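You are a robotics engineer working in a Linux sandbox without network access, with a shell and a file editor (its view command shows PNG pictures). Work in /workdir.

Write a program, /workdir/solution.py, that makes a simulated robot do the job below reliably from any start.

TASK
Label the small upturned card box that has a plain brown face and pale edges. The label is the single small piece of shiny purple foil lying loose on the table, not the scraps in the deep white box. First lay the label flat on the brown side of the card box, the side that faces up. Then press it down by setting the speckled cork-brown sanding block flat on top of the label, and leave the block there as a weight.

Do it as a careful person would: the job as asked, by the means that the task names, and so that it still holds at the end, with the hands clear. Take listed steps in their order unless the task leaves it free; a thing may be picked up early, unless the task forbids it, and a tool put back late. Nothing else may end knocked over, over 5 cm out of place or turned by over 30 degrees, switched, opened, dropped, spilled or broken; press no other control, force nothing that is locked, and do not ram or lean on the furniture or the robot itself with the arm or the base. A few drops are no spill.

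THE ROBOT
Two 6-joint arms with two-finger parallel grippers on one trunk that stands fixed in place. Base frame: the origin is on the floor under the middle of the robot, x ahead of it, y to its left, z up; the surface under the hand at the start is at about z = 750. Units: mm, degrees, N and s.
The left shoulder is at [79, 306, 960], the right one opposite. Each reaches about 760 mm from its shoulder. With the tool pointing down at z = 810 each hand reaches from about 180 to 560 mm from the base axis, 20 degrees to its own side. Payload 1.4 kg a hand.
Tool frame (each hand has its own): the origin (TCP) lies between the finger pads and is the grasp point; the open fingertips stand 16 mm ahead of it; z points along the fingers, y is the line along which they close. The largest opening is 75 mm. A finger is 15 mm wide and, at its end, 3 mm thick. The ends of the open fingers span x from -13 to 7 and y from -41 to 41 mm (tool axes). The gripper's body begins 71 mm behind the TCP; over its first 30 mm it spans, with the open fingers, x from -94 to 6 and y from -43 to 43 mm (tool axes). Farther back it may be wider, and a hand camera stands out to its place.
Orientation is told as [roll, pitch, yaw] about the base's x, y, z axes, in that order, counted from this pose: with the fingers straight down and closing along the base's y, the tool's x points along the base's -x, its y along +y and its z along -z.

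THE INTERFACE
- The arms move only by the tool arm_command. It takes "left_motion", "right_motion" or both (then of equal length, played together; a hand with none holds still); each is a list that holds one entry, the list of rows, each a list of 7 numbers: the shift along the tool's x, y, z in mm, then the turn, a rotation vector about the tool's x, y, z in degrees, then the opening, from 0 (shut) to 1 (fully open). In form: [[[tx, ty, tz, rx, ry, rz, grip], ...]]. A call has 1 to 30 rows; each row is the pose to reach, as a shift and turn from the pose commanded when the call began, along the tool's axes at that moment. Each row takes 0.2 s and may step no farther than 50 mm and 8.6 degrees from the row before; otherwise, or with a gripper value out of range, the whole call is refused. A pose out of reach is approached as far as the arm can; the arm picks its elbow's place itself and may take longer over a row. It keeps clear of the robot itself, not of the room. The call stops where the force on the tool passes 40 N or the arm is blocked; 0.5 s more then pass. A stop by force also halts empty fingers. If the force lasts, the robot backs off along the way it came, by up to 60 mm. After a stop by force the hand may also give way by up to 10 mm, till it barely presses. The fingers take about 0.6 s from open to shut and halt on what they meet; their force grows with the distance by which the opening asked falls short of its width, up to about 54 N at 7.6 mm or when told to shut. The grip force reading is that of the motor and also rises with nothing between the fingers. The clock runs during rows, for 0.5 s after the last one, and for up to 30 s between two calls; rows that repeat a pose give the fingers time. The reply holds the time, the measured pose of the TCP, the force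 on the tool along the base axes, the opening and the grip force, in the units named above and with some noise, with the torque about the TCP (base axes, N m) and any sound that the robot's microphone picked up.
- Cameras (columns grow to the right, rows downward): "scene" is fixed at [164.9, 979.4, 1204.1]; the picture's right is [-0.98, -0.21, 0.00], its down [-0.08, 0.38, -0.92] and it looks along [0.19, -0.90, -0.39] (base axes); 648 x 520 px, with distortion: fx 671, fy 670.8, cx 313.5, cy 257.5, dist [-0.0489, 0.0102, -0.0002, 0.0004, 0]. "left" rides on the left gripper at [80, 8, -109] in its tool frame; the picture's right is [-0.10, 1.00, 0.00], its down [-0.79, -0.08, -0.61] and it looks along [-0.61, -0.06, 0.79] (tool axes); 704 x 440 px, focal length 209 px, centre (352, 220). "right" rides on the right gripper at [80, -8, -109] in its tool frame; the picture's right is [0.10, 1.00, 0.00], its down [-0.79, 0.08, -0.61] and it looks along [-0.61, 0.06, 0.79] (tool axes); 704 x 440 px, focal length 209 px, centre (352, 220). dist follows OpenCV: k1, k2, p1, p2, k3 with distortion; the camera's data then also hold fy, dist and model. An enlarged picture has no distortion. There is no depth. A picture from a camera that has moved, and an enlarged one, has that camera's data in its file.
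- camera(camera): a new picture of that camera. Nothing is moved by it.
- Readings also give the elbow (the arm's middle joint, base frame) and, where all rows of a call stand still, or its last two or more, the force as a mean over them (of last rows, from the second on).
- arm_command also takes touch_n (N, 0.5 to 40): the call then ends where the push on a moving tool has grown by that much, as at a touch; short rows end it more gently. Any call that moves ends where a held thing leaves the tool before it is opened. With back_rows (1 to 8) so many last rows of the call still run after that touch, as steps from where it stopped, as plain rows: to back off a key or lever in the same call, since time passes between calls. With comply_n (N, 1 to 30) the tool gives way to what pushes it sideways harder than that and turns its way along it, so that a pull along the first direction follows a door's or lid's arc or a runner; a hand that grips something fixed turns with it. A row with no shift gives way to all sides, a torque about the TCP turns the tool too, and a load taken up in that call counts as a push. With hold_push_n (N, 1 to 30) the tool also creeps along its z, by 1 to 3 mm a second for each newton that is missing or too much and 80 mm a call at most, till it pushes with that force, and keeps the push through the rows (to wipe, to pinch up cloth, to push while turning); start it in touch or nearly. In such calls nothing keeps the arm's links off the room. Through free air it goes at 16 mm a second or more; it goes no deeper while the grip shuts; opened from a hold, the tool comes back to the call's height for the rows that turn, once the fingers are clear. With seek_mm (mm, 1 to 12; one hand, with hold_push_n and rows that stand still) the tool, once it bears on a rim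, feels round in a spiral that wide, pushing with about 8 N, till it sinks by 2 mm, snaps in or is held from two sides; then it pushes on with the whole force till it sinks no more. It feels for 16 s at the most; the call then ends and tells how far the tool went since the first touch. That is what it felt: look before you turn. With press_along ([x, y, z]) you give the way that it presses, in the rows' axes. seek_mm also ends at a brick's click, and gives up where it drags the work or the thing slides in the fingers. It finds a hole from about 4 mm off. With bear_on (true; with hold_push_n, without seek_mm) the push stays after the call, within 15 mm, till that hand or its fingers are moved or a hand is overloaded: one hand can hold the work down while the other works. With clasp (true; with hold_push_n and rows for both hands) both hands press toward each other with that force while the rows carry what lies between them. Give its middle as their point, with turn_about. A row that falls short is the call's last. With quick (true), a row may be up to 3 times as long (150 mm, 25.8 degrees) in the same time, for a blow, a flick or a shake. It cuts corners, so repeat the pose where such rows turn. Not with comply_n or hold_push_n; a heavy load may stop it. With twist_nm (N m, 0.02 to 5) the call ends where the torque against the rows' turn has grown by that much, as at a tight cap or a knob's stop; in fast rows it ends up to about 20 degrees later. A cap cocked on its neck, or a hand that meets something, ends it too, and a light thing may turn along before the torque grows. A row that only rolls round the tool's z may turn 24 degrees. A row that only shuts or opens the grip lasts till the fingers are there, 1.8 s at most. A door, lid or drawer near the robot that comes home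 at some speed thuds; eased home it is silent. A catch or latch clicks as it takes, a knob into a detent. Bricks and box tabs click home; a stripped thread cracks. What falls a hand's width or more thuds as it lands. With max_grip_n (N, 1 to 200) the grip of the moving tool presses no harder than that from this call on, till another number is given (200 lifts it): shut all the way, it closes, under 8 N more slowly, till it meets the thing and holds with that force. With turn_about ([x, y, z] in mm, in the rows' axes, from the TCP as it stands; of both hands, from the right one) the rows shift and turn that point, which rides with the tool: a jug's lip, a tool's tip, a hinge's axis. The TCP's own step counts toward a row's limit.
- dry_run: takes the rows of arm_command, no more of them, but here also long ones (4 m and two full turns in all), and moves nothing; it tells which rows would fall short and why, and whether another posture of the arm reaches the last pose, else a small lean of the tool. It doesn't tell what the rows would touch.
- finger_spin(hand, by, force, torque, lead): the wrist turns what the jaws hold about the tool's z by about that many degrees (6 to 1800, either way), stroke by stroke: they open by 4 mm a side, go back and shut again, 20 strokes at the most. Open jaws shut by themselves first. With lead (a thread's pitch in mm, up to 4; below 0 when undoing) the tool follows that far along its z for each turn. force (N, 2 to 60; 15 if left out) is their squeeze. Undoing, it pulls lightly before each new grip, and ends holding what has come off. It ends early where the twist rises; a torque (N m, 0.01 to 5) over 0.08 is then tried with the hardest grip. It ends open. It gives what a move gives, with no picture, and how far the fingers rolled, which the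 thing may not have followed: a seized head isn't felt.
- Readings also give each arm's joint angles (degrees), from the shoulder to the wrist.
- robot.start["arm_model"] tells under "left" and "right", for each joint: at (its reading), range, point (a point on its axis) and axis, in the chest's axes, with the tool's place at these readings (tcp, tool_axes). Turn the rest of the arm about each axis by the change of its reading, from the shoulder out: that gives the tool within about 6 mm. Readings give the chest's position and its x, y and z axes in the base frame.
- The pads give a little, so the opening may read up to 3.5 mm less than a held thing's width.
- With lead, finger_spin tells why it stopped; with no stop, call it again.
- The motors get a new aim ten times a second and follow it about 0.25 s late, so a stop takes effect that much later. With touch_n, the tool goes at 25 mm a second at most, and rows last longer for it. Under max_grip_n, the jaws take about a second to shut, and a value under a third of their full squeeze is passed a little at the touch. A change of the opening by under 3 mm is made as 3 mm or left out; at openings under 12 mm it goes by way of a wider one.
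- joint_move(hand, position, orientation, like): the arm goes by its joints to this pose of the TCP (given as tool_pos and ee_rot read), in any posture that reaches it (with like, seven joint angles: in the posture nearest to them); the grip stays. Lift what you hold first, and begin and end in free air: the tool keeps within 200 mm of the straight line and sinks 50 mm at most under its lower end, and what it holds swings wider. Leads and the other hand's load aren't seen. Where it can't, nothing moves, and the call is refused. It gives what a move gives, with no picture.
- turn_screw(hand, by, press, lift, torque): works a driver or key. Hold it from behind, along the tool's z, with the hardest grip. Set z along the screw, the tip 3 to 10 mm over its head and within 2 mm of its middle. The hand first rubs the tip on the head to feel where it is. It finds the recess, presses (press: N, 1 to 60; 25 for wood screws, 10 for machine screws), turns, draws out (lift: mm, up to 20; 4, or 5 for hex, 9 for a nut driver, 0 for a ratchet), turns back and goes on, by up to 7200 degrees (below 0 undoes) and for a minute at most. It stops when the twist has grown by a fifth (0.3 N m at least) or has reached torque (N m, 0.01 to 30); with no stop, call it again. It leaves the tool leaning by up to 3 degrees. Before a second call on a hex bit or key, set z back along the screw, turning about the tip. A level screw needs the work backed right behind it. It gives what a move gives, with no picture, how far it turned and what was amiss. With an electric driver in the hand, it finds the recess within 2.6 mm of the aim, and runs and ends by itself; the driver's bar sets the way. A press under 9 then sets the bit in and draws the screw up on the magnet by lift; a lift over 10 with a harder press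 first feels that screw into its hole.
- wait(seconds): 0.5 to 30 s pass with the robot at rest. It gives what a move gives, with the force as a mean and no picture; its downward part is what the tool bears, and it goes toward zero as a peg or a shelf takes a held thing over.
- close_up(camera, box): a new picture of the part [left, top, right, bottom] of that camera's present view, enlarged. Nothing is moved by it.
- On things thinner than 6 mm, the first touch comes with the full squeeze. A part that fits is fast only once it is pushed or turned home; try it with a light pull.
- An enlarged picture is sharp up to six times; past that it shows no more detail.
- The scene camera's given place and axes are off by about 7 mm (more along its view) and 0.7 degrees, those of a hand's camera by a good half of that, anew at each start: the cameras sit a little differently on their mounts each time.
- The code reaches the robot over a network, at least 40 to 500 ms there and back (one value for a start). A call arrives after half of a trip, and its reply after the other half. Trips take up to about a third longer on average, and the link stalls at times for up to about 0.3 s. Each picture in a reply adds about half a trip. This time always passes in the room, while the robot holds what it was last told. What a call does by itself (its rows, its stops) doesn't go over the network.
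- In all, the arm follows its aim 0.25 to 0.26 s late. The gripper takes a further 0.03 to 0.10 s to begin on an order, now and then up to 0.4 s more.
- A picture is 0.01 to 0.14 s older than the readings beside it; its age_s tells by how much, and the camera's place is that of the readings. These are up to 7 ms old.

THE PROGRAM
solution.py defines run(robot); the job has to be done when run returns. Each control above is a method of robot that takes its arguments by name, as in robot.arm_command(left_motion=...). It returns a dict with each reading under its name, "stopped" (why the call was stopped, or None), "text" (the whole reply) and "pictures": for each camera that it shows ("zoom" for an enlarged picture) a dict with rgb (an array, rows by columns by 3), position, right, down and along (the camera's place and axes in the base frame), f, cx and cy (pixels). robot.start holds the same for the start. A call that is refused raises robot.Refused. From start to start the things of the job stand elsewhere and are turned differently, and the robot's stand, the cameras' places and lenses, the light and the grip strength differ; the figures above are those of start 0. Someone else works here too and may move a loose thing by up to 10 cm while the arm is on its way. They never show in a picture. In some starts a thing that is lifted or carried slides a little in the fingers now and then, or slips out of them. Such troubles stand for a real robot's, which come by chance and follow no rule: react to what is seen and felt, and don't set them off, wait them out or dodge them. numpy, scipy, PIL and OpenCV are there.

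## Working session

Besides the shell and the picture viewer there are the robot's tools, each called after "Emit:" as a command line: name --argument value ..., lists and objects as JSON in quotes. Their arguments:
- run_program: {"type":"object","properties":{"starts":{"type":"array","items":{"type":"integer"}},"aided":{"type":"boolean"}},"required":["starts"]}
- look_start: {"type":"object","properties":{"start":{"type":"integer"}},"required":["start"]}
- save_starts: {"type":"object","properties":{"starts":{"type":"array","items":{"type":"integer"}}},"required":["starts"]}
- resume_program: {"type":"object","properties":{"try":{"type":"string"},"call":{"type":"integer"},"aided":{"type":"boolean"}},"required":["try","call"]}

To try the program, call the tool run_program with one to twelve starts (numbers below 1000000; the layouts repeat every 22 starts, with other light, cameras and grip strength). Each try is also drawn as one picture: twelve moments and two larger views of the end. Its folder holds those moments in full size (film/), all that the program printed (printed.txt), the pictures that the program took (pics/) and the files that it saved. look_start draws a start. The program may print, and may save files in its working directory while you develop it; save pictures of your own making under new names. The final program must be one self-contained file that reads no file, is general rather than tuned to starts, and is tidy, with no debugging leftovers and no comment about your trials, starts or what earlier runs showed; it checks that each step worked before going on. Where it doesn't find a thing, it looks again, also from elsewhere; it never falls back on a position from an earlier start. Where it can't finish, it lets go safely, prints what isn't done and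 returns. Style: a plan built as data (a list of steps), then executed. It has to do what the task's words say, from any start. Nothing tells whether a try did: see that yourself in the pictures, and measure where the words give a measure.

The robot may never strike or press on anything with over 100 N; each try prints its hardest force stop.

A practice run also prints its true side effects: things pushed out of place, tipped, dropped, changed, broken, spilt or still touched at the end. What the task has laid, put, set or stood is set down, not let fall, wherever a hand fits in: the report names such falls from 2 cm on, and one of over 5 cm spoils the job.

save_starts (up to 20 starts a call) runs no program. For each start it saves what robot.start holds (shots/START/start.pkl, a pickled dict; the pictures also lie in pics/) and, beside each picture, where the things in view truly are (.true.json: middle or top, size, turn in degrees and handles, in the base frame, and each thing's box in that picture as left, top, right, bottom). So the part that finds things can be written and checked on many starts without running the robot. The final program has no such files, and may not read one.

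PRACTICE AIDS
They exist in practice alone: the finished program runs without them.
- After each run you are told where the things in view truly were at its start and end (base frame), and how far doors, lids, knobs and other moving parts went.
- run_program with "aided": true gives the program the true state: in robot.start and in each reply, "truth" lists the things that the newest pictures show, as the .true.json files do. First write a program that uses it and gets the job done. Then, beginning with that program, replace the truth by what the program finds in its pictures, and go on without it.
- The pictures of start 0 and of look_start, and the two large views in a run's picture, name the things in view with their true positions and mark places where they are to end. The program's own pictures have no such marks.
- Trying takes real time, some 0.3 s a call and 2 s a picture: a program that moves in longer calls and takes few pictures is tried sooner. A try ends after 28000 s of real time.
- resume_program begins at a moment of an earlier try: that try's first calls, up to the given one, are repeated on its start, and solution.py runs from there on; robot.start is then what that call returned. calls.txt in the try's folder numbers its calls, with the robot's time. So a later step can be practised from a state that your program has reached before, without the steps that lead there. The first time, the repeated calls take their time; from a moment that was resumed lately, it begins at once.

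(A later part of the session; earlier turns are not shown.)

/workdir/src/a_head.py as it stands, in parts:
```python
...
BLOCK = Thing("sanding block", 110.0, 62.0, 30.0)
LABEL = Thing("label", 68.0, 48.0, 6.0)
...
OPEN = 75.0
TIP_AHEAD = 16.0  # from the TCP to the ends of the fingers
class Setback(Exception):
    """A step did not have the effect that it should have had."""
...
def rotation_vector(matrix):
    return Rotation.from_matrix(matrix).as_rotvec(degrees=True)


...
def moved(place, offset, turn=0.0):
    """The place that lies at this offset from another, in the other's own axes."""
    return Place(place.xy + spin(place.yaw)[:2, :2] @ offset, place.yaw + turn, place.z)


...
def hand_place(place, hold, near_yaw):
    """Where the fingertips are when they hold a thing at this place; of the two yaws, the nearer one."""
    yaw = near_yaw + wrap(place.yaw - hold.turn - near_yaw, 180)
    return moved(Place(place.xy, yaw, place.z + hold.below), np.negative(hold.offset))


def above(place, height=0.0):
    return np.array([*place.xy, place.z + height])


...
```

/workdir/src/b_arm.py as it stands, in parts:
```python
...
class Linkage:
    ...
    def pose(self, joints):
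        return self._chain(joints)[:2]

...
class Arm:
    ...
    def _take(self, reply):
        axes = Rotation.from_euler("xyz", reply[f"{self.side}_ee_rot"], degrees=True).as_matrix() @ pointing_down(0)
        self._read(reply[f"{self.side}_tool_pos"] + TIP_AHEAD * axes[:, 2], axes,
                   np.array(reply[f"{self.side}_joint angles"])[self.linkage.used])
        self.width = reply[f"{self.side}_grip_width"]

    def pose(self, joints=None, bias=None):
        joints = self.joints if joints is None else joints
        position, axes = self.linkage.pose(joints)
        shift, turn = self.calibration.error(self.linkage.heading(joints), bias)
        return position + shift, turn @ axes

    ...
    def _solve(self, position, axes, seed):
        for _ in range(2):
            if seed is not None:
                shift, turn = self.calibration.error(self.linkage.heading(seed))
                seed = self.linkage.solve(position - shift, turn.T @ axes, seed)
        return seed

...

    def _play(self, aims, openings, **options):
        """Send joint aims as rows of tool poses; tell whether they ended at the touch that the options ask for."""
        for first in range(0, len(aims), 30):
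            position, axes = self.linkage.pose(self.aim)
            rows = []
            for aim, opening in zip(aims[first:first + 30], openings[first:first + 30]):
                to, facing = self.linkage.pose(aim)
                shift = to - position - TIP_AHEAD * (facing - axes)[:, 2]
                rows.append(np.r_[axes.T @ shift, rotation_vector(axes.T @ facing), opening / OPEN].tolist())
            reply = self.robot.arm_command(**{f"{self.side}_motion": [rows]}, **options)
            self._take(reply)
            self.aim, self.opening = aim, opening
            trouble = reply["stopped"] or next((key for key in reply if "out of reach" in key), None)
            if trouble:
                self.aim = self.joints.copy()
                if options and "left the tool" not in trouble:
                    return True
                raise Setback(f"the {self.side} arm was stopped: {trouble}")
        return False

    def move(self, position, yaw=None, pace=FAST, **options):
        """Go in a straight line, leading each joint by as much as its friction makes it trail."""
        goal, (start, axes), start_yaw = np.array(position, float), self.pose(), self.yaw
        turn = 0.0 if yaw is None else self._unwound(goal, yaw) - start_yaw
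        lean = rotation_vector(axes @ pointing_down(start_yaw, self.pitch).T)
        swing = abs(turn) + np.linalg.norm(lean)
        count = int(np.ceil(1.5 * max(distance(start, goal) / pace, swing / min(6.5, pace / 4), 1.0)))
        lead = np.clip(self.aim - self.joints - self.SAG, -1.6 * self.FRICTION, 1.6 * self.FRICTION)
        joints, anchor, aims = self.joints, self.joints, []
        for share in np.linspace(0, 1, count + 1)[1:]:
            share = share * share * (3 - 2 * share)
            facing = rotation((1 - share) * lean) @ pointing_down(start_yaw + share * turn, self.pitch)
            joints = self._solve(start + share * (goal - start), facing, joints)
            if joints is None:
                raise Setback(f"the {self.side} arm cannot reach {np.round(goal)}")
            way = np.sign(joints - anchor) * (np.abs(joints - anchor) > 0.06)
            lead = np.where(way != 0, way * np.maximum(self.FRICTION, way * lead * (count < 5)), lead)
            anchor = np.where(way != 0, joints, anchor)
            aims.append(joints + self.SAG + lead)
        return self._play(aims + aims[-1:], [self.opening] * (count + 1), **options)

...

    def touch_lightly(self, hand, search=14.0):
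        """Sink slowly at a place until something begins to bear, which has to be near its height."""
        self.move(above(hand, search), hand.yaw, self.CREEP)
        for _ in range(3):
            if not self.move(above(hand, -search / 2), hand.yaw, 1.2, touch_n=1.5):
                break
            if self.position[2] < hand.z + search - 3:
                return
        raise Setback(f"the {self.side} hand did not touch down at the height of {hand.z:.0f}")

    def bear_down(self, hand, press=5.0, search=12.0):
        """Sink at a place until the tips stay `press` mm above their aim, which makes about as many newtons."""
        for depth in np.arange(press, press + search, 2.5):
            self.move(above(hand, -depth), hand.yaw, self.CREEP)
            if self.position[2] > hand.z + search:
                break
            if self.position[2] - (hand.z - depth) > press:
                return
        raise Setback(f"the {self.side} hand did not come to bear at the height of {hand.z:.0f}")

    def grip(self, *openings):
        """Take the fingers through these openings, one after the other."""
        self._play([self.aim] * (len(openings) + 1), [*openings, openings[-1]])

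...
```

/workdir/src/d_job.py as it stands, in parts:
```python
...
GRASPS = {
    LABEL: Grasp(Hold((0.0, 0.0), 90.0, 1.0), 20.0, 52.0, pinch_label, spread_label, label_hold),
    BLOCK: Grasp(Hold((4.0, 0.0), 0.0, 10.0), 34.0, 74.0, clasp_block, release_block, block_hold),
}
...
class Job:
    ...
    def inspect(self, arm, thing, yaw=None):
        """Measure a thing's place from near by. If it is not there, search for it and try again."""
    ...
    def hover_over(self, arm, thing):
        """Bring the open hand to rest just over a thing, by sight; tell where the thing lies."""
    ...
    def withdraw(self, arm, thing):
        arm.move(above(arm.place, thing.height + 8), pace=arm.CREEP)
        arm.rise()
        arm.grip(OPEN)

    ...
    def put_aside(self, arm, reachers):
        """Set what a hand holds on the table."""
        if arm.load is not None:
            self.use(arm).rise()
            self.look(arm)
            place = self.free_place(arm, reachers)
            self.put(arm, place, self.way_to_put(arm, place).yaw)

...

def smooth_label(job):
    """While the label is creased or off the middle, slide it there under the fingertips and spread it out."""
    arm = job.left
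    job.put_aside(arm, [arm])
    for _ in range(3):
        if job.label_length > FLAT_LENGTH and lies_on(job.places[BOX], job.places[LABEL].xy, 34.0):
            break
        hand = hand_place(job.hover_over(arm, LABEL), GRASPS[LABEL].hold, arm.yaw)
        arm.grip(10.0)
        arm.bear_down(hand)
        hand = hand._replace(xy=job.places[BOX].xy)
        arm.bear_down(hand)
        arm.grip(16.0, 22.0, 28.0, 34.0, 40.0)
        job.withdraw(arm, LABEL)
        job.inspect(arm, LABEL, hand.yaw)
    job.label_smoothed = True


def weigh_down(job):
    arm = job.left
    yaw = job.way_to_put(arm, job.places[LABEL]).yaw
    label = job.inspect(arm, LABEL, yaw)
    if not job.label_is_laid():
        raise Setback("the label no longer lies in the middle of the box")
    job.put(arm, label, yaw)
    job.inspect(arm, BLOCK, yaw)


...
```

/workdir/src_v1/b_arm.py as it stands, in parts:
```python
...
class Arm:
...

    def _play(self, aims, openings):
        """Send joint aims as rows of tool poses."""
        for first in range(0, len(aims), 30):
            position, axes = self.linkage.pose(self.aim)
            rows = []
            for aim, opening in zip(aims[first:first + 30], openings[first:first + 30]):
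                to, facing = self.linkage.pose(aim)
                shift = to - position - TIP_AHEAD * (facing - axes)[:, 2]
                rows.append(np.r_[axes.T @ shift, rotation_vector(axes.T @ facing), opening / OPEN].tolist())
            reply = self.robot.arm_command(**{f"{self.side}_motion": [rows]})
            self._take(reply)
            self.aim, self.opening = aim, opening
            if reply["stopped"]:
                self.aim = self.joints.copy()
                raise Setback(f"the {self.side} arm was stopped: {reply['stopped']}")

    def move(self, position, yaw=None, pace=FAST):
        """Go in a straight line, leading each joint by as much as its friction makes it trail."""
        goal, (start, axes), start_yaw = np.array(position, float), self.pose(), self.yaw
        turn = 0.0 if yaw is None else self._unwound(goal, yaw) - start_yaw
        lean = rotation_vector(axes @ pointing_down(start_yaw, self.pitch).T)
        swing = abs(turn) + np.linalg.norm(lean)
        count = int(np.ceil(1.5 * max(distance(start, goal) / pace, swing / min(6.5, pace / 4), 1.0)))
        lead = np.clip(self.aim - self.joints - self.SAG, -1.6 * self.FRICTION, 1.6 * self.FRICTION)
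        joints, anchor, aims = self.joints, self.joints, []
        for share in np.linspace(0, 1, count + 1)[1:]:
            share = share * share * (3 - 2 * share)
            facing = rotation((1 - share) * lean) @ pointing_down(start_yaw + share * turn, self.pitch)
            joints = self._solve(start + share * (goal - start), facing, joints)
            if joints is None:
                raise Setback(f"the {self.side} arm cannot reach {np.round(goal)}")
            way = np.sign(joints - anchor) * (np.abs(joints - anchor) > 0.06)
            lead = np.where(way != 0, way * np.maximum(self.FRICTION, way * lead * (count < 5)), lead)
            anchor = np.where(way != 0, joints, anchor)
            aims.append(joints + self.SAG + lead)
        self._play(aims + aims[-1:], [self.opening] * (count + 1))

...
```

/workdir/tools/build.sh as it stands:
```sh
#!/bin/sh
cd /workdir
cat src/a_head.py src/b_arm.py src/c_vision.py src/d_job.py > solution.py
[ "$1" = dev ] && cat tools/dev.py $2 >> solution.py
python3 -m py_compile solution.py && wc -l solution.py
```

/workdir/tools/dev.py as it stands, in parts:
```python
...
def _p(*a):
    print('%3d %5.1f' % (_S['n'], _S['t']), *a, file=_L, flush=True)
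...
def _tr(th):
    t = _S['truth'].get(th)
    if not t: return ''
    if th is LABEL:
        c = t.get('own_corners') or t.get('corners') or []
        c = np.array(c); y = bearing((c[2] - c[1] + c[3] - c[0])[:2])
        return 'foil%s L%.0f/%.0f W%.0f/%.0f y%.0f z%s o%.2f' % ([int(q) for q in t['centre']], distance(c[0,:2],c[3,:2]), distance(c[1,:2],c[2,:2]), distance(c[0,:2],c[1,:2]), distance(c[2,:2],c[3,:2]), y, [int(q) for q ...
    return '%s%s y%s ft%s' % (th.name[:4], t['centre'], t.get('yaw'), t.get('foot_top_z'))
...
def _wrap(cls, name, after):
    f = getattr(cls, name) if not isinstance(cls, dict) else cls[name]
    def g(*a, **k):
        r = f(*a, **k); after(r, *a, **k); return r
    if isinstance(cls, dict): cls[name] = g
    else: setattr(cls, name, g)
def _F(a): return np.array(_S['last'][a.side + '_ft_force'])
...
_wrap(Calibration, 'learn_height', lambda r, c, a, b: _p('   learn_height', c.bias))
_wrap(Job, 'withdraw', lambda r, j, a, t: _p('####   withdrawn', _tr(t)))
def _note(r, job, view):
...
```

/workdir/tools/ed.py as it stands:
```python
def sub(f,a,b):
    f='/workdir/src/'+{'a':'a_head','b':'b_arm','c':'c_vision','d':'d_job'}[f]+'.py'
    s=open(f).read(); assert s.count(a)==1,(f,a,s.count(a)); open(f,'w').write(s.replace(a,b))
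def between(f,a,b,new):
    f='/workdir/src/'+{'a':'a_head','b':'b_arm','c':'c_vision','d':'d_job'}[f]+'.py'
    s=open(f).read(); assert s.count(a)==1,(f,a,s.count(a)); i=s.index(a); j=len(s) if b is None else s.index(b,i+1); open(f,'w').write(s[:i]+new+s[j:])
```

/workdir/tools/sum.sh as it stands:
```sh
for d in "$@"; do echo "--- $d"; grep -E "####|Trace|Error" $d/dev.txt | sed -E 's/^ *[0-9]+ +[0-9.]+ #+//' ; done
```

Emit:
run_program --starts '[34,36,26]' --aided true

```text
start 34: the program ran to its end; ended at 208 s after 99 calls; force stops 0; side effects: none; picture: runs/022_start34/film.png
truly, at the start (base frame, mm): offcut of foil middle [275.0, 55.0, 754.0], its own corners [[233.0, 61.0, 761.0], [256.0, 19.0, 754.0], [317.0, 50.0, 756.0], [292.0, 91.0, 760.0]], 100% lying open; upturned card box middle [264.0, 207.0, 784.0], turned 153.0 degrees; sanding block middle [400.0, -86.0, 765.0], turned 89.0 degrees; wooden pot middle [390.0, 38.0, 758.0], turned -50.0 degrees; wooden pot lid middle [507.0, -137.0, 782.0], turned -108.0 degrees; wooden pot middle [505.0, -159.0, 779.0], turned -115.0 degrees; swivel lid middle [447.0, 193.0, 780.0], turned to 128.7 degrees (shut 0.0, open 135.0); wooden pot lid middle [503.0, -192.0, 774.0], turned -87.0 degrees; tape roll middle [317.0, -326.0, 808.0], turned to 0.0 degrees (shut 0.0, open 360.0); wooden pot middle [536.0, -150.0, 783.0], turned 123.0 degrees; free end of the tape middle [233.0, -328.0, 828.0], slid to 0.0 (shut 0.0, open 45.0); wooden pot middle [503.0, -227.0, 780.0], turned -95.0 degrees; wooden pot middle [535.0, -136.0, 762.0], turned 165.0 degrees; wooden pot lid middle [534.0, -177.0, 774.0], turned -86.0 degrees; red tape dispenser middle [305.0, -326.0, 798.0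], turned -88.0 degrees; wooden pot middle [448.0, 128.0, 761.0], turned -80.0 degrees
truly, at the end (base frame, mm): upturned card box middle [264.0, 207.0, 784.0], turned 153.0 degrees; sanding block middle [269.0, 221.0, 834.0], turned 73.0 degrees; free end of the tape middle [233.0, -328.0, 828.0], slid to 0.0 (shut 0.0, open 45.0); tape roll middle [317.0, -326.0, 808.0], turned to 0.0 degrees (shut 0.0, open 360.0); wooden box middle [269.0, 480.0, 846.0], turned 159.0 degrees; swivel lid middle [273.0, 496.0, 851.0], turned to -0.0 degrees (shut 0.0, open 135.0); ball of spoilt foil middle [449.0, -406.0, 910.0], turned 98.0 degrees; red tape dispenser middle [305.0, -326.0, 798.0], turned -88.0 degrees; pressed wad of spoilt foil middle [427.0, -441.0, 871.0], turned 46.0 degrees; pressed wad of spoilt foil middle [447.0, -405.0, 871.0], turned 34.0 degrees; small patterned box middle [282.0, -397.0, 758.0], turned -92.0 degrees; swivel lid middle [397.0, 506.0, 866.0], turned to -0.0 degrees (shut 0.0, open 135.0); offcut of foil middle [462.0, -466.0, 933.0], its own corners [[422.0, -427.0, 920.0], [449.0, -521.0, 932.0], [502.0, -505.0, 946.0], [476.0, -413.0, 927.0]], 100% lying open; wooden box middle [310.0, 527.0, 823.0], turned -70.0 degrees; swivel lid middle [206.0, 512.0, 810.0], turned to -0.0 degrees (shut 0.0, open 135.0); wooden box middle [397.0, 506.0, 849.0], turned -157.0 degrees
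truly, parts that move: swivel lid turns from 0 (shut) to 135 (open) degrees: 128.7 at the start, 128.7 to 128.7 on the way, 128.7 at the end; tape roll turns from 0 (shut) to 360 (open) degrees: 0 at the start, 0 to 0 on the way, 0 at the end; free end of the tape slides from 0 (shut) to 45 (open) mm: 0 at the start, 0 to 0 on the way, 0 at the end; swivel lid turns from 0 (shut) to 135 (open) degrees: 128.7 at the start, 128.7 to 128.7 on the way, 128.7 at the end; swivel lid turns from 0 (shut) to 135 (open) degrees: -0 at the start, -0 to -0 on the way, -0 at the end; swivel lid turns from 0 (shut) to 135 (open) degrees: -0 at the start, -0 to -0 on the way, -0 at the end; swivel lid turns from 0 (shut) to 135 (open) degrees: -0 at the start, -0 to -0 on the way, -0 at the end
Done: the label lies on the box, under the sanding block.

start 36: the program ran to its end; ended at 123 s after 76 calls; force stops 0; side effects: none; picture: runs/022_start36/film.png
truly, at the start (base frame, mm): offcut of foil middle [375.0, 155.0, 754.0], its own corners [[333.0, 161.0, 761.0], [356.0, 119.0, 754.0], [417.0, 150.0, 756.0], [392.0, 191.0, 760.0]], 100% lying open; upturned card box middle [335.0, 264.0, 784.0], turned 93.0 degrees; sanding block middle [349.0, -8.0, 765.0], turned -86.0 degrees; free end of the tape middle [333.0, -228.0, 828.0], slid to 0.0 (shut 0.0, open 45.0); swivel lid middle [548.0, 293.0, 780.0], turned to 128.7 degrees (shut 0.0, open 135.0); wooden pot middle [548.0, 228.0, 761.0], turned -80.0 degrees; wooden pot middle [490.0, 138.0, 758.0], turned -50.0 degrees; tape roll middle [417.0, -226.0, 808.0], turned to 0.0 degrees (shut 0.0, open 360.0); wooden box middle [550.0, 205.0, 763.0], turned -86.0 degrees; wooden box middle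 [369.0, 580.0, 846.0], turned 159.0 degrees; red tape dispenser middle [405.0, -226.0, 798.0], turned -89.0 degrees; swivel lid middle [373.0, 596.0, 851.0], turned to -0.0 degrees (shut 0.0, open 135.0); swivel lid middle [497.0, 606.0, 866.0], turned to -0.0 degrees (shut 0.0, open 135.0); small patterned box middle [382.0, -297.0, 758.0], turned -92.0 degrees; wooden box middle [497.0, 606.0, 849.0], turned -157.0 degrees; wooden box middle [410.0, 627.0, 823.0], turned -70.0 degrees
truly, at the end (base frame, mm): upturned card box middle [335.0, 264.0, 784.0], turned 93.0 degrees; sanding block middle [334.0, 267.0, 834.0], turned -1.0 degrees; free end of the tape middle [333.0, -228.0, 828.0], slid to 0.0 (shut 0.0, open 45.0); red gift box lid middle [386.0, -416.0, 783.0], turned -93.0 degrees; tape roll middle [417.0, -226.0, 808.0], turned to 0.0 degrees (shut 0.0, open 360.0); small patterned box middle [382.0, -297.0, 758.0], turned -92.0 degrees; red tape dispenser middle [405.0, -226.0, 798.0], turned -89.0 degrees; wooden box middle [369.0, 580.0, 846.0], turned 159.0 degrees; swivel lid middle [373.0, 596.0, 851.0], turned to -0.0 degrees (shut 0.0, open 135.0); swivel lid middle [548.0, 293.0, 780.0], turned to 128.7 degrees (shut 0.0, open 135.0); swivel lid middle [497.0, 606.0, 866.0], turned to -0.0 degrees (shut 0.0, open 135.0); wooden box middle [497.0, 606.0, 849.0], turned -157.0 degrees; lattice lid middle [415.0, -618.0, 784.0], turned to -0.0 degrees (shut 0.0, open 100.0); wooden pot middle [490.0, 138.0, 758.0], turned -50.0 degrees; wooden pot middle [548.0, 228.0, 761.0], turned -80.0 degrees; ribbon reel middle [583.0, -318.0, 774.0], turned -90.0 degrees
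truly, parts that move: free end of the tape slides from 0 (shut) to 45 (open) mm: 0 at the start, 0 to 0 on the way, 0 at the end; swivel lid turns from 0 (shut) to 135 (open) degrees: 128.7 at the start, 128.7 to 128.7 on the way, 128.7 at the end; tape roll turns from 0 (shut) to 360 (open) degrees: 0 at the start, 0 to 0 on the way, 0 at the end; swivel lid turns from 0 (shut) to 135 (open) degrees: -0 at the start, -0 to -0 on the way, -0 at the end; swivel lid turns from 0 (shut) to 135 (open) degrees: -0 at the start, -0 to -0 on the way, -0 at the end; swivel lid turns from 0 (shut) to 135 (open) degrees: 128.7 at the start, -0 to 128.7 on the way, -0 at the end; lattice lid turns from 0 (shut) to 100 (open) degrees: -0 at the start, -0 to -0 on the way, -0 at the end
set the block on the label: the left hand did not touch down at the height of 826
set the block on the label: the left hand did not touch down at the height of 826
Done: the label lies on the box, under the sanding block.

start 26: the program ran to its end; ended at 181 s after 105 calls; force stops 0; side effects: none; picture: runs/022_start26/film.png
truly, at the start (base frame, mm): offcut of foil middle [325.0, 5.0, 754.0], its own corners [[283.0, 11.0, 761.0], [306.0, -31.0, 754.0], [367.0, 0.0, 756.0], [342.0, 41.0, 760.0]], 100% lying open; upturned card box middle [363.0, 238.0, 784.0], turned 142.0 degrees; sanding block middle [276.0, -87.0, 765.0], turned -80.0 degrees; wooden pot middle [440.0, -12.0, 758.0], turned -50.0 degrees; wooden pot lid middle [557.0, -188.0, 782.0], turned -108.0 degrees; wooden pot middle [555.0, -209.0, 779.0], turned -115.0 degrees; tape roll middle [367.0, -376.0, 808.0], turned to 0.0 degrees (shut 0.0, open 360.0); swivel lid middle [497.0, 143.0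, 780.0], turned to 128.7 degrees (shut 0.0, open 135.0); free end of the tape middle [283.0, -378.0, 828.0], slid to 0.0 (shut 0.0, open 45.0); wooden pot middle [586.0, -200.0, 783.0], turned 123.0 degrees; wooden pot middle [585.0, -186.0, 762.0], turned 165.0 degrees; wooden pot lid middle [584.0, -227.0, 774.0], turned -86.0 degrees; red tape dispenser middle [355.0, -376.0, 798.0], turned -89.0 degrees; wooden pot lid middle [583.0, -264.0, 776.0], turned -90.0 degrees; wooden pot middle [498.0, 78.0, 761.0], turned -80.0 degrees; wooden box middle [500.0, 55.0, 763.0], turned -86.0 degrees
truly, at the end (base frame, mm): upturned card box middle [363.0, 238.0, 784.0], turned 142.0 degrees; sanding block middle [351.0, 238.0, 834.0], turned 34.0 degrees; free end of the tape middle [283.0, -378.0, 828.0], slid to 0.0 (shut 0.0, open 45.0); wooden box middle [319.0, 430.0, 846.0], turned 159.0 degrees; swivel lid middle [323.0, 446.0, 851.0], turned to -0.0 degrees (shut 0.0, open 135.0); swivel lid middle [256.0, 462.0, 810.0], turned to -0.0 degrees (shut 0.0, open 135.0); tape roll middle [367.0, -376.0, 808.0], turned to 0.0 degrees (shut 0.0, open 360.0); wooden box middle [257.0, 478.0, 809.0], turned 169.0 degrees; swivel lid middle [258.0, 496.0, 809.0], turned to 0.0 degrees (shut 0.0, open 135.0); wooden box middle [360.0, 477.0, 823.0], turned -70.0 degrees; red tape dispenser middle [355.0, -376.0, 798.0], turned -89.0 degrees; swivel lid middle [290.0, 521.0, 827.0], turned to -0.0 degrees (shut 0.0, open 135.0); wooden box middle [259.0, 512.0, 809.0], turned 173.0 degrees; wooden box middle [306.0, 523.0, 827.0], turned -82.0 degrees; swivel lid middle [311.0, 564.0, 881.0], turned to 0.0 degrees (shut 0.0, open 135.0); swivel lid middle [447.0, 456.0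, 866.0], turned to -0.0 degrees (shut 0.0, open 135.0)
truly, parts that move: tape roll turns from 0 (shut) to 360 (open) degrees: 0 at the start, 0 to 0 on the way, 0 at the end; swivel lid turns from 0 (shut) to 135 (open) degrees: 128.7 at the start, 128.7 to 128.7 on the way, 128.7 at the end; free end of the tape slides from 0 (shut) to 45 (open) mm: 0 at the start, 0 to 0 on the way, 0 at the end; swivel lid turns from 0 (shut) to 135 (open) degrees: 128.7 at the start, 128.7 to 128.7 on the way, 128.7 at the end; swivel lid turns from 0 (shut) to 135 (open) degrees: -0 at the start, -0 to -0 on the way, -0 at the end; swivel lid turns from 0 (shut) to 135 (open) degrees: -0 at the start, -0 to -0 on the way, -0 at the end; swivel lid turns from 0 (shut) to 135 (open) degrees: 0 at the start, 0 to 0 on the way, 0 at the end; swivel lid turns from 0 (shut) to 135 (open) degrees: 0 at the start, 0 to 0 on the way, 0 at the end
Done: the label lies on the box, under the sanding block.
```

```bash
cd /workdir && sh tools/sum.sh runs/022_* | cut -c1-200; grep -h TOUCH runs/022_*/dev.txt | cut -c1-400
```

```text
--- runs/022_start26
 pick foil[327, 12, 863] L49/49 W47/35 y16 z[3, 0, 4, 3] o0.72 
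   withdrawn foil[357, 229, 822] L49/52 W49/42 y43 z[0, 5, 11, 10] o0.79
 lay  foil[357, 229, 822] L49/52 W49/42 y43 z[0, 5, 11, 10] o0.79 
   withdrawn foil[352, 229, 823] L47/54 W47/43 y34 z[0, 10, 6, 4] o0.77
   withdrawn foil[352, 233, 823] L47/57 W47/43 y34 z[0, 7, 6, 6] o0.80
   withdrawn foil[352, 234, 823] L48/58 W47/44 y32 z[0, 7, 5, 6] o0.80
 smoo foil[352, 234, 823] L48/58 W47/44 y32 z[0, 7, 5, 6] o0.80 
 pick foil[352, 234, 823] L48/58 W47/44 y32 z[0, 7, 5, 6] o0.80 
   withdrawn sand[351.0, 238.0, 834.0] y34.0 ft[819.0, 849.0]
 set  foil[353, 234, 819] L52/60 W49/49 y30 z[0, 0, 0, 0] o0.93 sand[351.0, 238.0, 834.0] y34.0 ft[819.0, 849.0]
 END t181 foil[353, 234, 819] L52/60 W49/49 y30 z[0, 0, 0, 0] o0.93 card[363.0, 238.0, 784.0] y142.0 ft[750.0, 819.0] sand[351.0, 238.0, 834.0] y34.0 ft[819.0, 849.0]
--- runs/022_start34
 pick foil[275, 56, 866] L43/44 W48/41 y27 z[0, 2, 8, 10] o0.70 
   withdrawn foil[263, 199, 822] L51/56 W47/42 y64 z[0, 1, 4, 6] o0.86
 lay  foil[263, 199, 822] L51/56 W47/42 y64 z[0, 1, 4, 6] o0.86 
   withdrawn foil[267, 210, 822] L51/60 W48/44 y68 z[0, 4, 9, 11] o0.87
   withdrawn foil[261, 200, 822] L53/60 W48/43 y66 z[0, 3, 2, 8] o0.87
   withdrawn foil[267, 212, 822] L52/59 W47/44 y68 z[0, 4, 4, 8] o0.92
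 smoo foil[267, 212, 822] L52/59 W47/44 y68 z[0, 4, 4, 8] o0.92 
 pick foil[267, 212, 822] L52/59 W47/44 y68 z[0, 4, 4, 8] o0.92 
   withdrawn sand[269.0, 221.0, 834.0] y73.0 ft[819.0, 849.0]
 set  foil[267, 210, 819] L52/64 W48/49 y70 z[0, 0, 0, 0] o0.95 sand[269.0, 221.0, 834.0] y73.0 ft[819.0, 849.0]
 END t207 foil[267, 210, 819] L52/64 W48/49 y70 z[0, 0, 0, 0] o0.95 card[264.0, 207.0, 784.0] y153.0 ft[750.0, 819.0] sand[269.0, 221.0, 834.0] y73.0 ft[819.0, 849.0]
--- runs/022_start36
 pick foil[374, 158, 864] L41/48 W43/46 y21 z[0, 7, 7, 9] o0.69 
   withdrawn foil[337, 263, 824] L51/66 W45/40 y-3 z[0, 4, 5, 8] o0.86
 lay  foil[337, 263, 824] L51/66 W45/40 y-3 z[0, 4, 5, 8] o0.86 
 smoo foil[337, 263, 824] L51/66 W45/40 y-3 z[0, 4, 5, 8] o0.86 
 pick foil[337, 263, 824] L51/66 W45/40 y-3 z[0, 4, 5, 8] o0.86 
!!!!! set the block on the label Setback('the left hand did not touch down at the height of 826') foil[337, 263, 824] L51/66 W46/39 y-3 z[0, 4, 5, 7] o0.85
!!!!! set the block on the label Setback('the left hand did not touch down at the height of 826') foil[337, 263, 824] L51/66 W45/40 y-3 z[0, 4, 5, 8] o0.86
   withdrawn sand[334.0, 267.0, 834.0] y-1.0 ft[819.0, 849.0]
 set  foil[336, 264, 819] L51/67 W48/49 y-2 z[0, 0, 0, 0] o0.92 sand[334.0, 267.0, 834.0] y-1.0 ft[819.0, 849.0]
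 END t123 foil[336, 264, 819] L51/67 W48/49 y-2 z[0, 0, 0, 0] o0.92 card[335.0, 264.0, 784.0] y93.0 ft[750.0, 819.0] sand[334.0, 267.0, 834.0] y-1.0 ft[819.0, 849.0]
 97 168.4 l move TOUCH True stopped in row 2 (left hand): the force on the tool changed by as much as was asked; the commanded pose now lies on the row's line, as far along as thfoil[352, 234, 823] L48/58 W47/44 y32 z[0, 7, 5, 6] o0.80 [ 353.5  233.9  820.6] y33 p0 v1 err [-2.3  0.7 18.2] dy0.2 F [ 0.3 -0.3  1. ] w61.3 sand[350.0, 237.0, 847.0] y34.0 ft[831.0, 863.0]
 98 169.6 l move TOUCH True stopped in row 3 (left hand): the force on the tool changed by as much as was asked; the commanded pose now lies on the row's line, as far along as thfoil[352, 234, 823] L48/58 W47/44 y32 z[0, 7, 5, 6] o0.80 [ 353.5  233.9  820.6] y33 p0 v1 err [-1.9  0.4 17.7] dy0.2 F [-1.7  0.4  0.6] w61.3 sand[351.0, 237.0, 847.0] y34.0 ft[830.0, 863.0]
 92 190.8 l move TOUCH True stopped in row 4 (left hand): the force on the tool changed by as much as was asked; the commanded pose now lies on the row's line, as far along as thfoil[267, 212, 822] L52/59 W47/44 y68 z[0, 4, 4, 8] o0.92 [ 271.3  220.7  819.4] y-108 p9 v1 err [-3.9  1.9 17.1] dy0.1 F [-0.7  0.5 -1.1] w61.3 sand[269.0, 221.0, 847.0] y73.0 ft[830.0, 864.0]
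 47  82.9 l move TOUCH True stopped in row 2 (left hand): the force on the tool changed by as much as was asked; the commanded pose now lies on the row's line, as far along as thfoil[337, 263, 824] L51/66 W45/40 y-3 z[0, 4, 5, 8] o0.86 [ 338.7  267.3  819.2] y-0 p0 v1 err [-0.6  0.3 19.1] dy-0.1 F [ 0.9 -0.1 -0.4] w61.1 sand[344.0, 267.0, 848.0] y0.0 ft[832.0, 864.0]
 48  84.2 l move TOUCH True stopped in row 3 (left hand): the force on the tool changed by as much as was asked; the commanded pose now lies on the row's line, as far along as thfoil[337, 263, 824] L51/66 W45/40 y-3 z[0, 4, 5, 8] o0.86 [ 338.7  267.3  819.2] y-0 p0 v1 err [ 0.5 -0.2 18.8] dy-0.2 F [ 0.2 -0.6 -0.2] w61.1 sand[345.0, 267.0, 848.0] y0.0 ft[831.0, 864.0]
 49  85.3 l move TOUCH True stopped in row 2 (left hand): the force on the tool changed by as much as was asked; the commanded pose now lies on the row's line, as far along as thfoil[337, 263, 824] L51/66 W46/39 y-3 z[0, 4, 5, 7] o0.85 [ 338.7  267.3  819.2] y-0 p0 v1 err [  0.1   0.1  18.1] dy-0.1 F [-1.   0.2  0.5] w61.1 sand[345.0, 267.0, 847.0] y0.0 ft[830.0, 864.0]
 58  97.7 l move TOUCH True stopped in row 3 (left hand): the force on the tool changed by as much as was asked; the commanded pose now lies on the row's line, as far along as thfoil[337, 263, 824] L51/66 W45/40 y-3 z[0, 4, 5, 8] o0.86 [ 337.2  265.6  819.2] y-1 p0 v1 err [  1.    0.4  19.4] dy-0.4 F [ 0.  -0.4 -0.8] w61.1 sand[344.0, 265.0, 849.0] y-1.0 ft[832.0, 866.0]
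 59  99.0 l move TOUCH True stopped in row 3 (left hand): the force on the tool changed by as much as was asked; the commanded pose now lies on the row's line, as far along as thfoil[337, 263, 824] L51/66 W45/40 y-3 z[0, 4, 5, 8] o0.86 [ 337.2  265.6  819.2] y-1 p0 v1 err [ 1.  -0.1 19.4] dy-0.5 F [-1.1  1.  -0.5] w61.1 sand[344.0, 265.0, 849.0] y-1.0 ft[832.0, 866.0]
 60 100.0 l move TOUCH True stopped in row 1 (left hand): the force on the tool changed by as much as was asked; the commanded pose now lies on the row's line, as far along as thfoil[337, 263, 824] L51/66 W45/40 y-3 z[0, 4, 5, 8] o0.86 [ 337.2  265.6  819.2] y-1 p0 v1 err [  1.1   0.4  19.4] dy-0.4 F [-0.8 -0.8 -0.4] w61.1 sand[344.0, 265.0, 849.0] y-1.0 ft[832.0, 866.0]
 69 111.8 l move TOUCH True stopped in row 3 (left hand): the force on the tool changed by as much as was asked; the commanded pose now lies on the row's line, as far along as thfoil[337, 263, 824] L51/66 W45/40 y-3 z[0, 4, 5, 8] o0.86 [ 329.2  265.9  819.2] y-1 p0 v1 err [-0.8  0.4 16.4] dy-0.0 F [ 0.5  0.4  0.9] w61.1 sand[334.0, 265.0, 848.0] y-1.0 ft[828.0, 867.0]
```

```bash
cd /workdir && PYTHONPATH=tools python3 - <<'EOF'
from ed import *
between('b','    def _play(','    def move(','''    def _play(self, aims, openings):
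        """Send joint aims as rows of tool poses."""
        for first in range(0, len(aims), 30):
            position, axes = self.linkage.pose(self.aim)
            rows = []
            for aim, opening in zip(aims[first:first + 30], openings[first:first + 30]):
                to, facing = self.linkage.pose(aim)
                shift = to - position - TIP_AHEAD * (facing - axes)[:, 2]
                rows.append(np.r_[axes.T @ shift, rotation_vector(axes.T @ facing), opening / OPEN].tolist())
            reply = self.robot.arm_command(**{f"{self.side}_motion": [rows]})
            self._take(reply)
            self.aim, self.opening = aim, opening
            trouble = reply["stopped"] or next((key for key in reply if "out of reach" in key), None)
            if trouble:
                self.aim = self.joints.copy()
                raise Setback(f"the {self.side} arm was stopped: {trouble}")

''')
sub('b','def move(self, position, yaw=None, pace=FAST, **options):','def move(self, position, yaw=None, pace=FAST):')
sub('b','''        return self._play(aims + aims[-1:], [self.opening] * (count + 1), **options)''','''        self._play(aims + aims[-1:], [self.opening] * (count + 1))''')
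between('b','    def touch_lightly','    def bear_down','''    def touch_lightly(self, hand, search=12.0, step=1.5):
        """Sink at a place in small steps until the tips no longer keep up, which has to be near its height."""
        self.move(above(hand, search), hand.yaw, self.CREEP)
        lead, lags = self.aim - self.joints, [0.0]
        position, axes = self.pose()
        for depth in np.arange(step, 2 * search, step):
            joints = self._solve(position - [0.0, 0.0, depth], axes, self.joints)
            self._play([joints + lead], [self.opening])
            lags.append(self.position[2] - (position[2] - depth))
            if lags[-1] - min(lags[-3:]) > 1.2 * step:
                return
        raise Setback(f"the {self.side} hand did not touch down at the height of {hand.z:.0f}")

''')
between('d','def smooth_label','def weigh_down','''def smooth_label(job):
    """Draw out what is left of the ridge at either edge of the label, and slide the label to the box's middle."""
    arm = job.left
    job.put_aside(arm, [arm])
    for edge in (13.0, -13.0):
        hand = moved(hand_place(job.hover_over(arm, LABEL), GRASPS[LABEL].hold, arm.yaw), (edge, 0.0))
        arm.grip(14.0)
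        arm.bear_down(hand, 7.0)
        arm.grip(20.0, 26.0, 32.0, 38.0)
        job.withdraw(arm, LABEL)
    job.inspect(arm, LABEL, hand.yaw)
    job.label_smoothed = True


''')
s=open('/workdir/tools/dev.py').read()
s=s.replace("_wrap(Job, 'withdraw'","""_wrap(Arm, '_play', lambda r, a, aims, o: len(aims) == 1 and _p('#### step z%.1f' % a.position[2], 'F', _F(a), _tr(BLOCK), _tr(LABEL)[:20]))
_wrap(Job, 'withdraw'""")
open('/workdir/tools/dev.py','w').write(s)
EOF
sh tools/build.sh dev
```

```text
1200 solution.py
```

Emit:
run_program --starts '[22,36,26]' --aided true

```text
start 22: the program ran to its end; ended at 216 s after 113 calls; force stops 0; side effects: none; picture: runs/023_start22/film.png
truly, at the start (base frame, mm): offcut of foil middle [325.0, 205.0, 754.0], its own corners [[283.0, 211.0, 761.0], [306.0, 169.0, 754.0], [367.0, 200.0, 756.0], [342.0, 241.0, 760.0]], 100% lying open; upturned card box middle [425.0, 447.0, 784.0], turned -60.0 degrees; sanding block middle [284.0, 40.0, 765.0], turned -77.0 degrees; free end of the tape middle [283.0, -178.0, 828.0], slid to 0.0 (shut 0.0, open 45.0); tape roll middle [367.0, -176.0, 808.0], turned to 0.0 degrees (shut 0.0, open 360.0); red tape dispenser middle [355.0, -176.0, 798.0], turned -89.0 degrees; wooden pot middle [440.0, 188.0, 758.0], turned -50.0 degrees; wooden pot lid middle [557.0, 12.0, 782.0], turned -108.0 degrees; wooden pot middle [555.0, -9.0, 779.0], turned -115.0 degrees; small patterned box middle [332.0, -247.0, 758.0], turned -92.0 degrees; wooden pot middle [549.0, 16.0, 762.0], turned 8.0 degrees; wooden pot lid middle [553.0, -42.0, 774.0], turned -87.0 degrees; wooden pot middle [549.0, -19.0, 762.0], turned -61.0 degrees; wooden pot middle [547.0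, -55.0, 762.0], turned -142.0 degrees; wooden pot middle [552.0, -77.0, 780.0], turned -95.0 degrees; wooden pot middle [545.0, -90.0, 762.0], turned -66.0 degrees
truly, at the end (base frame, mm): upturned card box middle [425.0, 447.0, 784.0], turned -60.0 degrees; sanding block middle [421.0, 446.0, 834.0], turned 30.0 degrees; red gift box lid middle [336.0, -366.0, 783.0], turned -93.0 degrees; free end of the tape middle [283.0, -178.0, 828.0], slid to 0.0 (shut 0.0, open 45.0); small patterned box middle [332.0, -247.0, 758.0], turned -92.0 degrees; offcut of foil middle [511.0, -316.0, 933.0], its own corners [[472.0, -277.0, 920.0], [499.0, -371.0, 932.0], [552.0, -355.0, 946.0], [526.0, -263.0, 927.0]], 100% lying open; tape roll middle [367.0, -176.0, 808.0], turned to 0.0 degrees (shut 0.0, open 360.0); ball of spoilt foil middle [499.0, -256.0, 910.0], turned 98.0 degrees; red tape dispenser middle [355.0, -176.0, 798.0], turned -89.0 degrees; ball of spoilt foil middle [548.0, -243.0, 910.0], turned 51.0 degrees; swivel lid middle [498.0, 343.0, 780.0], turned to 128.7 degrees (shut 0.0, open 135.0); wooden pot middle [440.0, 188.0, 758.0], turned -50.0 degrees; wooden box middle [319.0, 630.0, 846.0], turned 159.0 degrees; lattice lid middle [365.0, -568.0, 784.0], turned to -0.0 degrees (shut 0.0, open 100.0); wooden pot middle [498.0, 278.0, 761.0], turned -80.0 degrees; wooden box middle [500.0, 255.0, 763.0], turned -86.0 degrees
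truly, parts that move: free end of the tape slides from 0 (shut) to 45 (open) mm: 0 at the start, 0 to 0 on the way, 0 at the end; tape roll turns from 0 (shut) to 360 (open) degrees: 0 at the start, 0 to 0 on the way, 0 at the end; swivel lid turns from 0 (shut) to 135 (open) degrees: 128.7 at the start, 128.7 to 128.7 on the way, 128.7 at the end; lattice lid turns from 0 (shut) to 100 (open) degrees: -0 at the start, -0 to -0 on the way, -0 at the end; swivel lid turns from 0 (shut) to 135 (open) degrees: -0 at the start, -0 to -0 on the way, -0 at the end; swivel lid turns from 0 (shut) to 135 (open) degrees: 128.7 at the start, 128.7 to 128.7 on the way, 128.7 at the end; swivel lid turns from 0 (shut) to 135 (open) degrees: 0 at the start, 0 to 0 on the way, 0 at the end; swivel lid turns from 0 (shut) to 135 (open) degrees: -0 at the start, -0 to -0 on the way, -0 at the end
lay the label on the box: the left arm was stopped: stopped in row 9 (left hand): the held thing left the tool; the commanded pose is now the measured one
recover: the label is not in the hand
Done: the label lies on the box, under the sanding block.

start 36: the program ran to its end; ended at 151 s after 81 calls; force stops 0; side effects: none; picture: runs/023_start36/film.png
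truly, at the start (base frame, mm): offcut of foil middle [375.0, 155.0, 754.0], its own corners [[333.0, 161.0, 761.0], [356.0, 119.0, 754.0], [417.0, 150.0, 756.0], [392.0, 191.0, 760.0]], 100% lying open; upturned card box middle [335.0, 264.0, 784.0], turned 93.0 degrees; sanding block middle [349.0, -8.0, 765.0], turned -86.0 degrees; free end of the tape middle [333.0, -228.0, 828.0], slid to 0.0 (shut 0.0, open 45.0); swivel lid middle [548.0, 293.0, 780.0], turned to 128.7 degrees (shut 0.0, open 135.0); wooden pot middle [548.0, 228.0, 761.0], turned -80.0 degrees; wooden pot middle [490.0, 138.0, 758.0], turned -50.0 degrees; tape roll middle [417.0, -226.0, 808.0], turned to 0.0 degrees (shut 0.0, open 360.0); wooden box middle [550.0, 205.0, 763.0], turned -86.0 degrees; wooden box middle [369.0, 580.0, 846.0], turned 159.0 degrees; red tape dispenser middle [405.0, -226.0, 798.0], turned -89.0 degrees; swivel lid middle [373.0, 596.0, 851.0], turned to -0.0 degrees (shut 0.0, open 135.0); swivel lid middle [497.0, 606.0, 866.0], turned to -0.0 degrees (shut 0.0, open 135.0); small patterned box middle [382.0, -297.0, 758.0], turned -92.0 degrees; wooden box middle [497.0, 606.0, 849.0], turned -157.0 degrees; wooden box middle [410.0, 627.0, 823.0], turned -70.0 degrees
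truly, at the end (base frame, mm): offcut of foil middle [359.0, 272.0, 819.0], its own corners [[329.0, 300.0, 821.0], [326.0, 251.0, 819.0], [388.0, 243.0, 819.0], [395.0, 292.0, 819.0]], 100% lying open; upturned card box middle [336.0, 265.0, 784.0], turned 93.0 degrees; sanding block middle [388.0, 273.0, 834.0], turned -5.0 degrees; free end of the tape middle [333.0, -228.0, 828.0], slid to 0.0 (shut 0.0, open 45.0); red gift box lid middle [386.0, -416.0, 783.0], turned -93.0 degrees; tape roll middle [417.0, -226.0, 808.0], turned to 0.0 degrees (shut 0.0, open 360.0); small patterned box middle [382.0, -297.0, 758.0], turned -92.0 degrees; red tape dispenser middle [405.0, -226.0, 798.0], turned -89.0 degrees; wooden box middle [369.0, 580.0, 846.0], turned 159.0 degrees; swivel lid middle [548.0, 293.0, 780.0], turned to 128.7 degrees (shut 0.0, open 135.0); wooden box middle [410.0, 627.0, 823.0], turned -70.0 degrees; swivel lid middle [497.0, 606.0, 866.0], turned to -0.0 degrees (shut 0.0, open 135.0); wooden box middle [497.0, 606.0, 849.0], turned -157.0 degrees; lattice lid middle [415.0, -618.0, 784.0], turned to -0.0 degrees (shut 0.0, open 100.0); wooden pot middle [490.0, 138.0, 758.0], turned -50.0 degrees; ribbon reel middle [583.0, -318.0, 774.0], turned -90.0 degrees
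truly, parts that move: free end of the tape slides from 0 (shut) to 45 (open) mm: 0 at the start, 0 to 0 on the way, 0 at the end; swivel lid turns from 0 (shut) to 135 (open) degrees: 128.7 at the start, 128.7 to 128.7 on the way, 128.7 at the end; tape roll turns from 0 (shut) to 360 (open) degrees: 0 at the start, 0 to 0 on the way, 0 at the end; swivel lid turns from 0 (shut) to 135 (open) degrees: -0 at the start, -0 to -0 on the way, -0 at the end; swivel lid turns from 0 (shut) to 135 (open) degrees: -0 at the start, -0 to -0 on the way, -0 at the end; swivel lid turns from 0 (shut) to 135 (open) degrees: 128.7 at the start, 128.7 to 128.7 on the way, 128.7 at the end; lattice lid turns from 0 (shut) to 100 (open) degrees: -0 at the start, -0 to -0 on the way, -0 at the end
Done: the label lies on the box, under the sanding block.

start 26: the program ran to its end; ended at 156 s after 88 calls; force stops 0; side effects: none; picture: runs/023_start26/film.png
truly, at the start (base frame, mm): offcut of foil middle [325.0, 5.0, 754.0], its own corners [[283.0, 11.0, 761.0], [306.0, -31.0, 754.0], [367.0, 0.0, 756.0], [342.0, 41.0, 760.0]], 100% lying open; upturned card box middle [363.0, 238.0, 784.0], turned 142.0 degrees; sanding block middle [276.0, -87.0, 765.0], turned -80.0 degrees; wooden pot middle [440.0, -12.0, 758.0], turned -50.0 degrees; wooden pot lid middle [557.0, -188.0, 782.0], turned -108.0 degrees; wooden pot middle [555.0, -209.0, 779.0], turned -115.0 degrees; tape roll middle [367.0, -376.0, 808.0], turned to 0.0 degrees (shut 0.0, open 360.0); swivel lid middle [497.0, 143.0, 780.0], turned to 128.7 degrees (shut 0.0, open 135.0); free end of the tape middle [283.0, -378.0, 828.0], slid to 0.0 (shut 0.0, open 45.0); wooden pot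 middle [586.0, -200.0, 783.0], turned 123.0 degrees; wooden pot middle [585.0, -186.0, 762.0], turned 165.0 degrees; wooden pot lid middle [584.0, -227.0, 774.0], turned -86.0 degrees; red tape dispenser middle [355.0, -376.0, 798.0], turned -89.0 degrees; wooden pot lid middle [583.0, -264.0, 776.0], turned -90.0 degrees; wooden pot middle [498.0, 78.0, 761.0], turned -80.0 degrees; wooden box middle [500.0, 55.0, 763.0], turned -86.0 degrees
truly, at the end (base frame, mm): upturned card box middle [363.0, 238.0, 784.0], turned 142.0 degrees; sanding block middle [357.0, 228.0, 834.0], turned 56.0 degrees; free end of the tape middle [283.0, -378.0, 828.0], slid to 0.0 (shut 0.0, open 45.0); wooden box middle [319.0, 430.0, 846.0], turned 159.0 degrees; swivel lid middle [323.0, 446.0, 851.0], turned to -0.0 degrees (shut 0.0, open 135.0); swivel lid middle [256.0, 462.0, 810.0], turned to -0.0 degrees (shut 0.0, open 135.0); tape roll middle [367.0, -376.0, 808.0], turned to 0.0 degrees (shut 0.0, open 360.0); wooden box middle [257.0, 478.0, 809.0], turned 169.0 degrees; swivel lid middle [258.0, 496.0, 809.0], turned to 0.0 degrees (shut 0.0, open 135.0); red tape dispenser middle [355.0, -376.0, 798.0], turned -89.0 degrees; swivel lid middle [290.0, 521.0, 827.0], turned to -0.0 degrees (shut 0.0, open 135.0); wooden box middle [259.0, 512.0, 809.0], turned 173.0 degrees; wooden box middle [306.0, 523.0, 827.0], turned -82.0 degrees; swivel lid middle [311.0, 564.0, 881.0], turned to 0.0 degrees (shut 0.0, open 135.0); swivel lid middle [447.0, 456.0, 866.0], turned to -0.0 degrees (shut 0.0, open 135.0); wooden box middle [311.0, 564.0, 864.0], turned -130.0 degrees
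truly, parts that move: tape roll turns from 0 (shut) to 360 (open) degrees: 0 at the start, 0 to 0 on the way, 0 at the end; swivel lid turns from 0 (shut) to 135 (open) degrees: 128.7 at the start, 128.7 to 128.7 on the way, 128.7 at the end; free end of the tape slides from 0 (shut) to 45 (open) mm: 0 at the start, 0 to 0 on the way, 0 at the end; swivel lid turns from 0 (shut) to 135 (open) degrees: 128.7 at the start, 128.7 to 128.7 on the way, 128.7 at the end; swivel lid turns from 0 (shut) to 135 (open) degrees: -0 at the start, -0 to -0 on the way, -0 at the end; swivel lid turns from 0 (shut) to 135 (open) degrees: -0 at the start, -0 to -0 on the way, -0 at the end; swivel lid turns from 0 (shut) to 135 (open) degrees: 0 at the start, 0 to 0 on the way, 0 at the end; swivel lid turns from 0 (shut) to 135 (open) degrees: 0 at the start, 0 to 0 on the way, 0 at the end
Done: the label lies on the box, under the sanding block.
```

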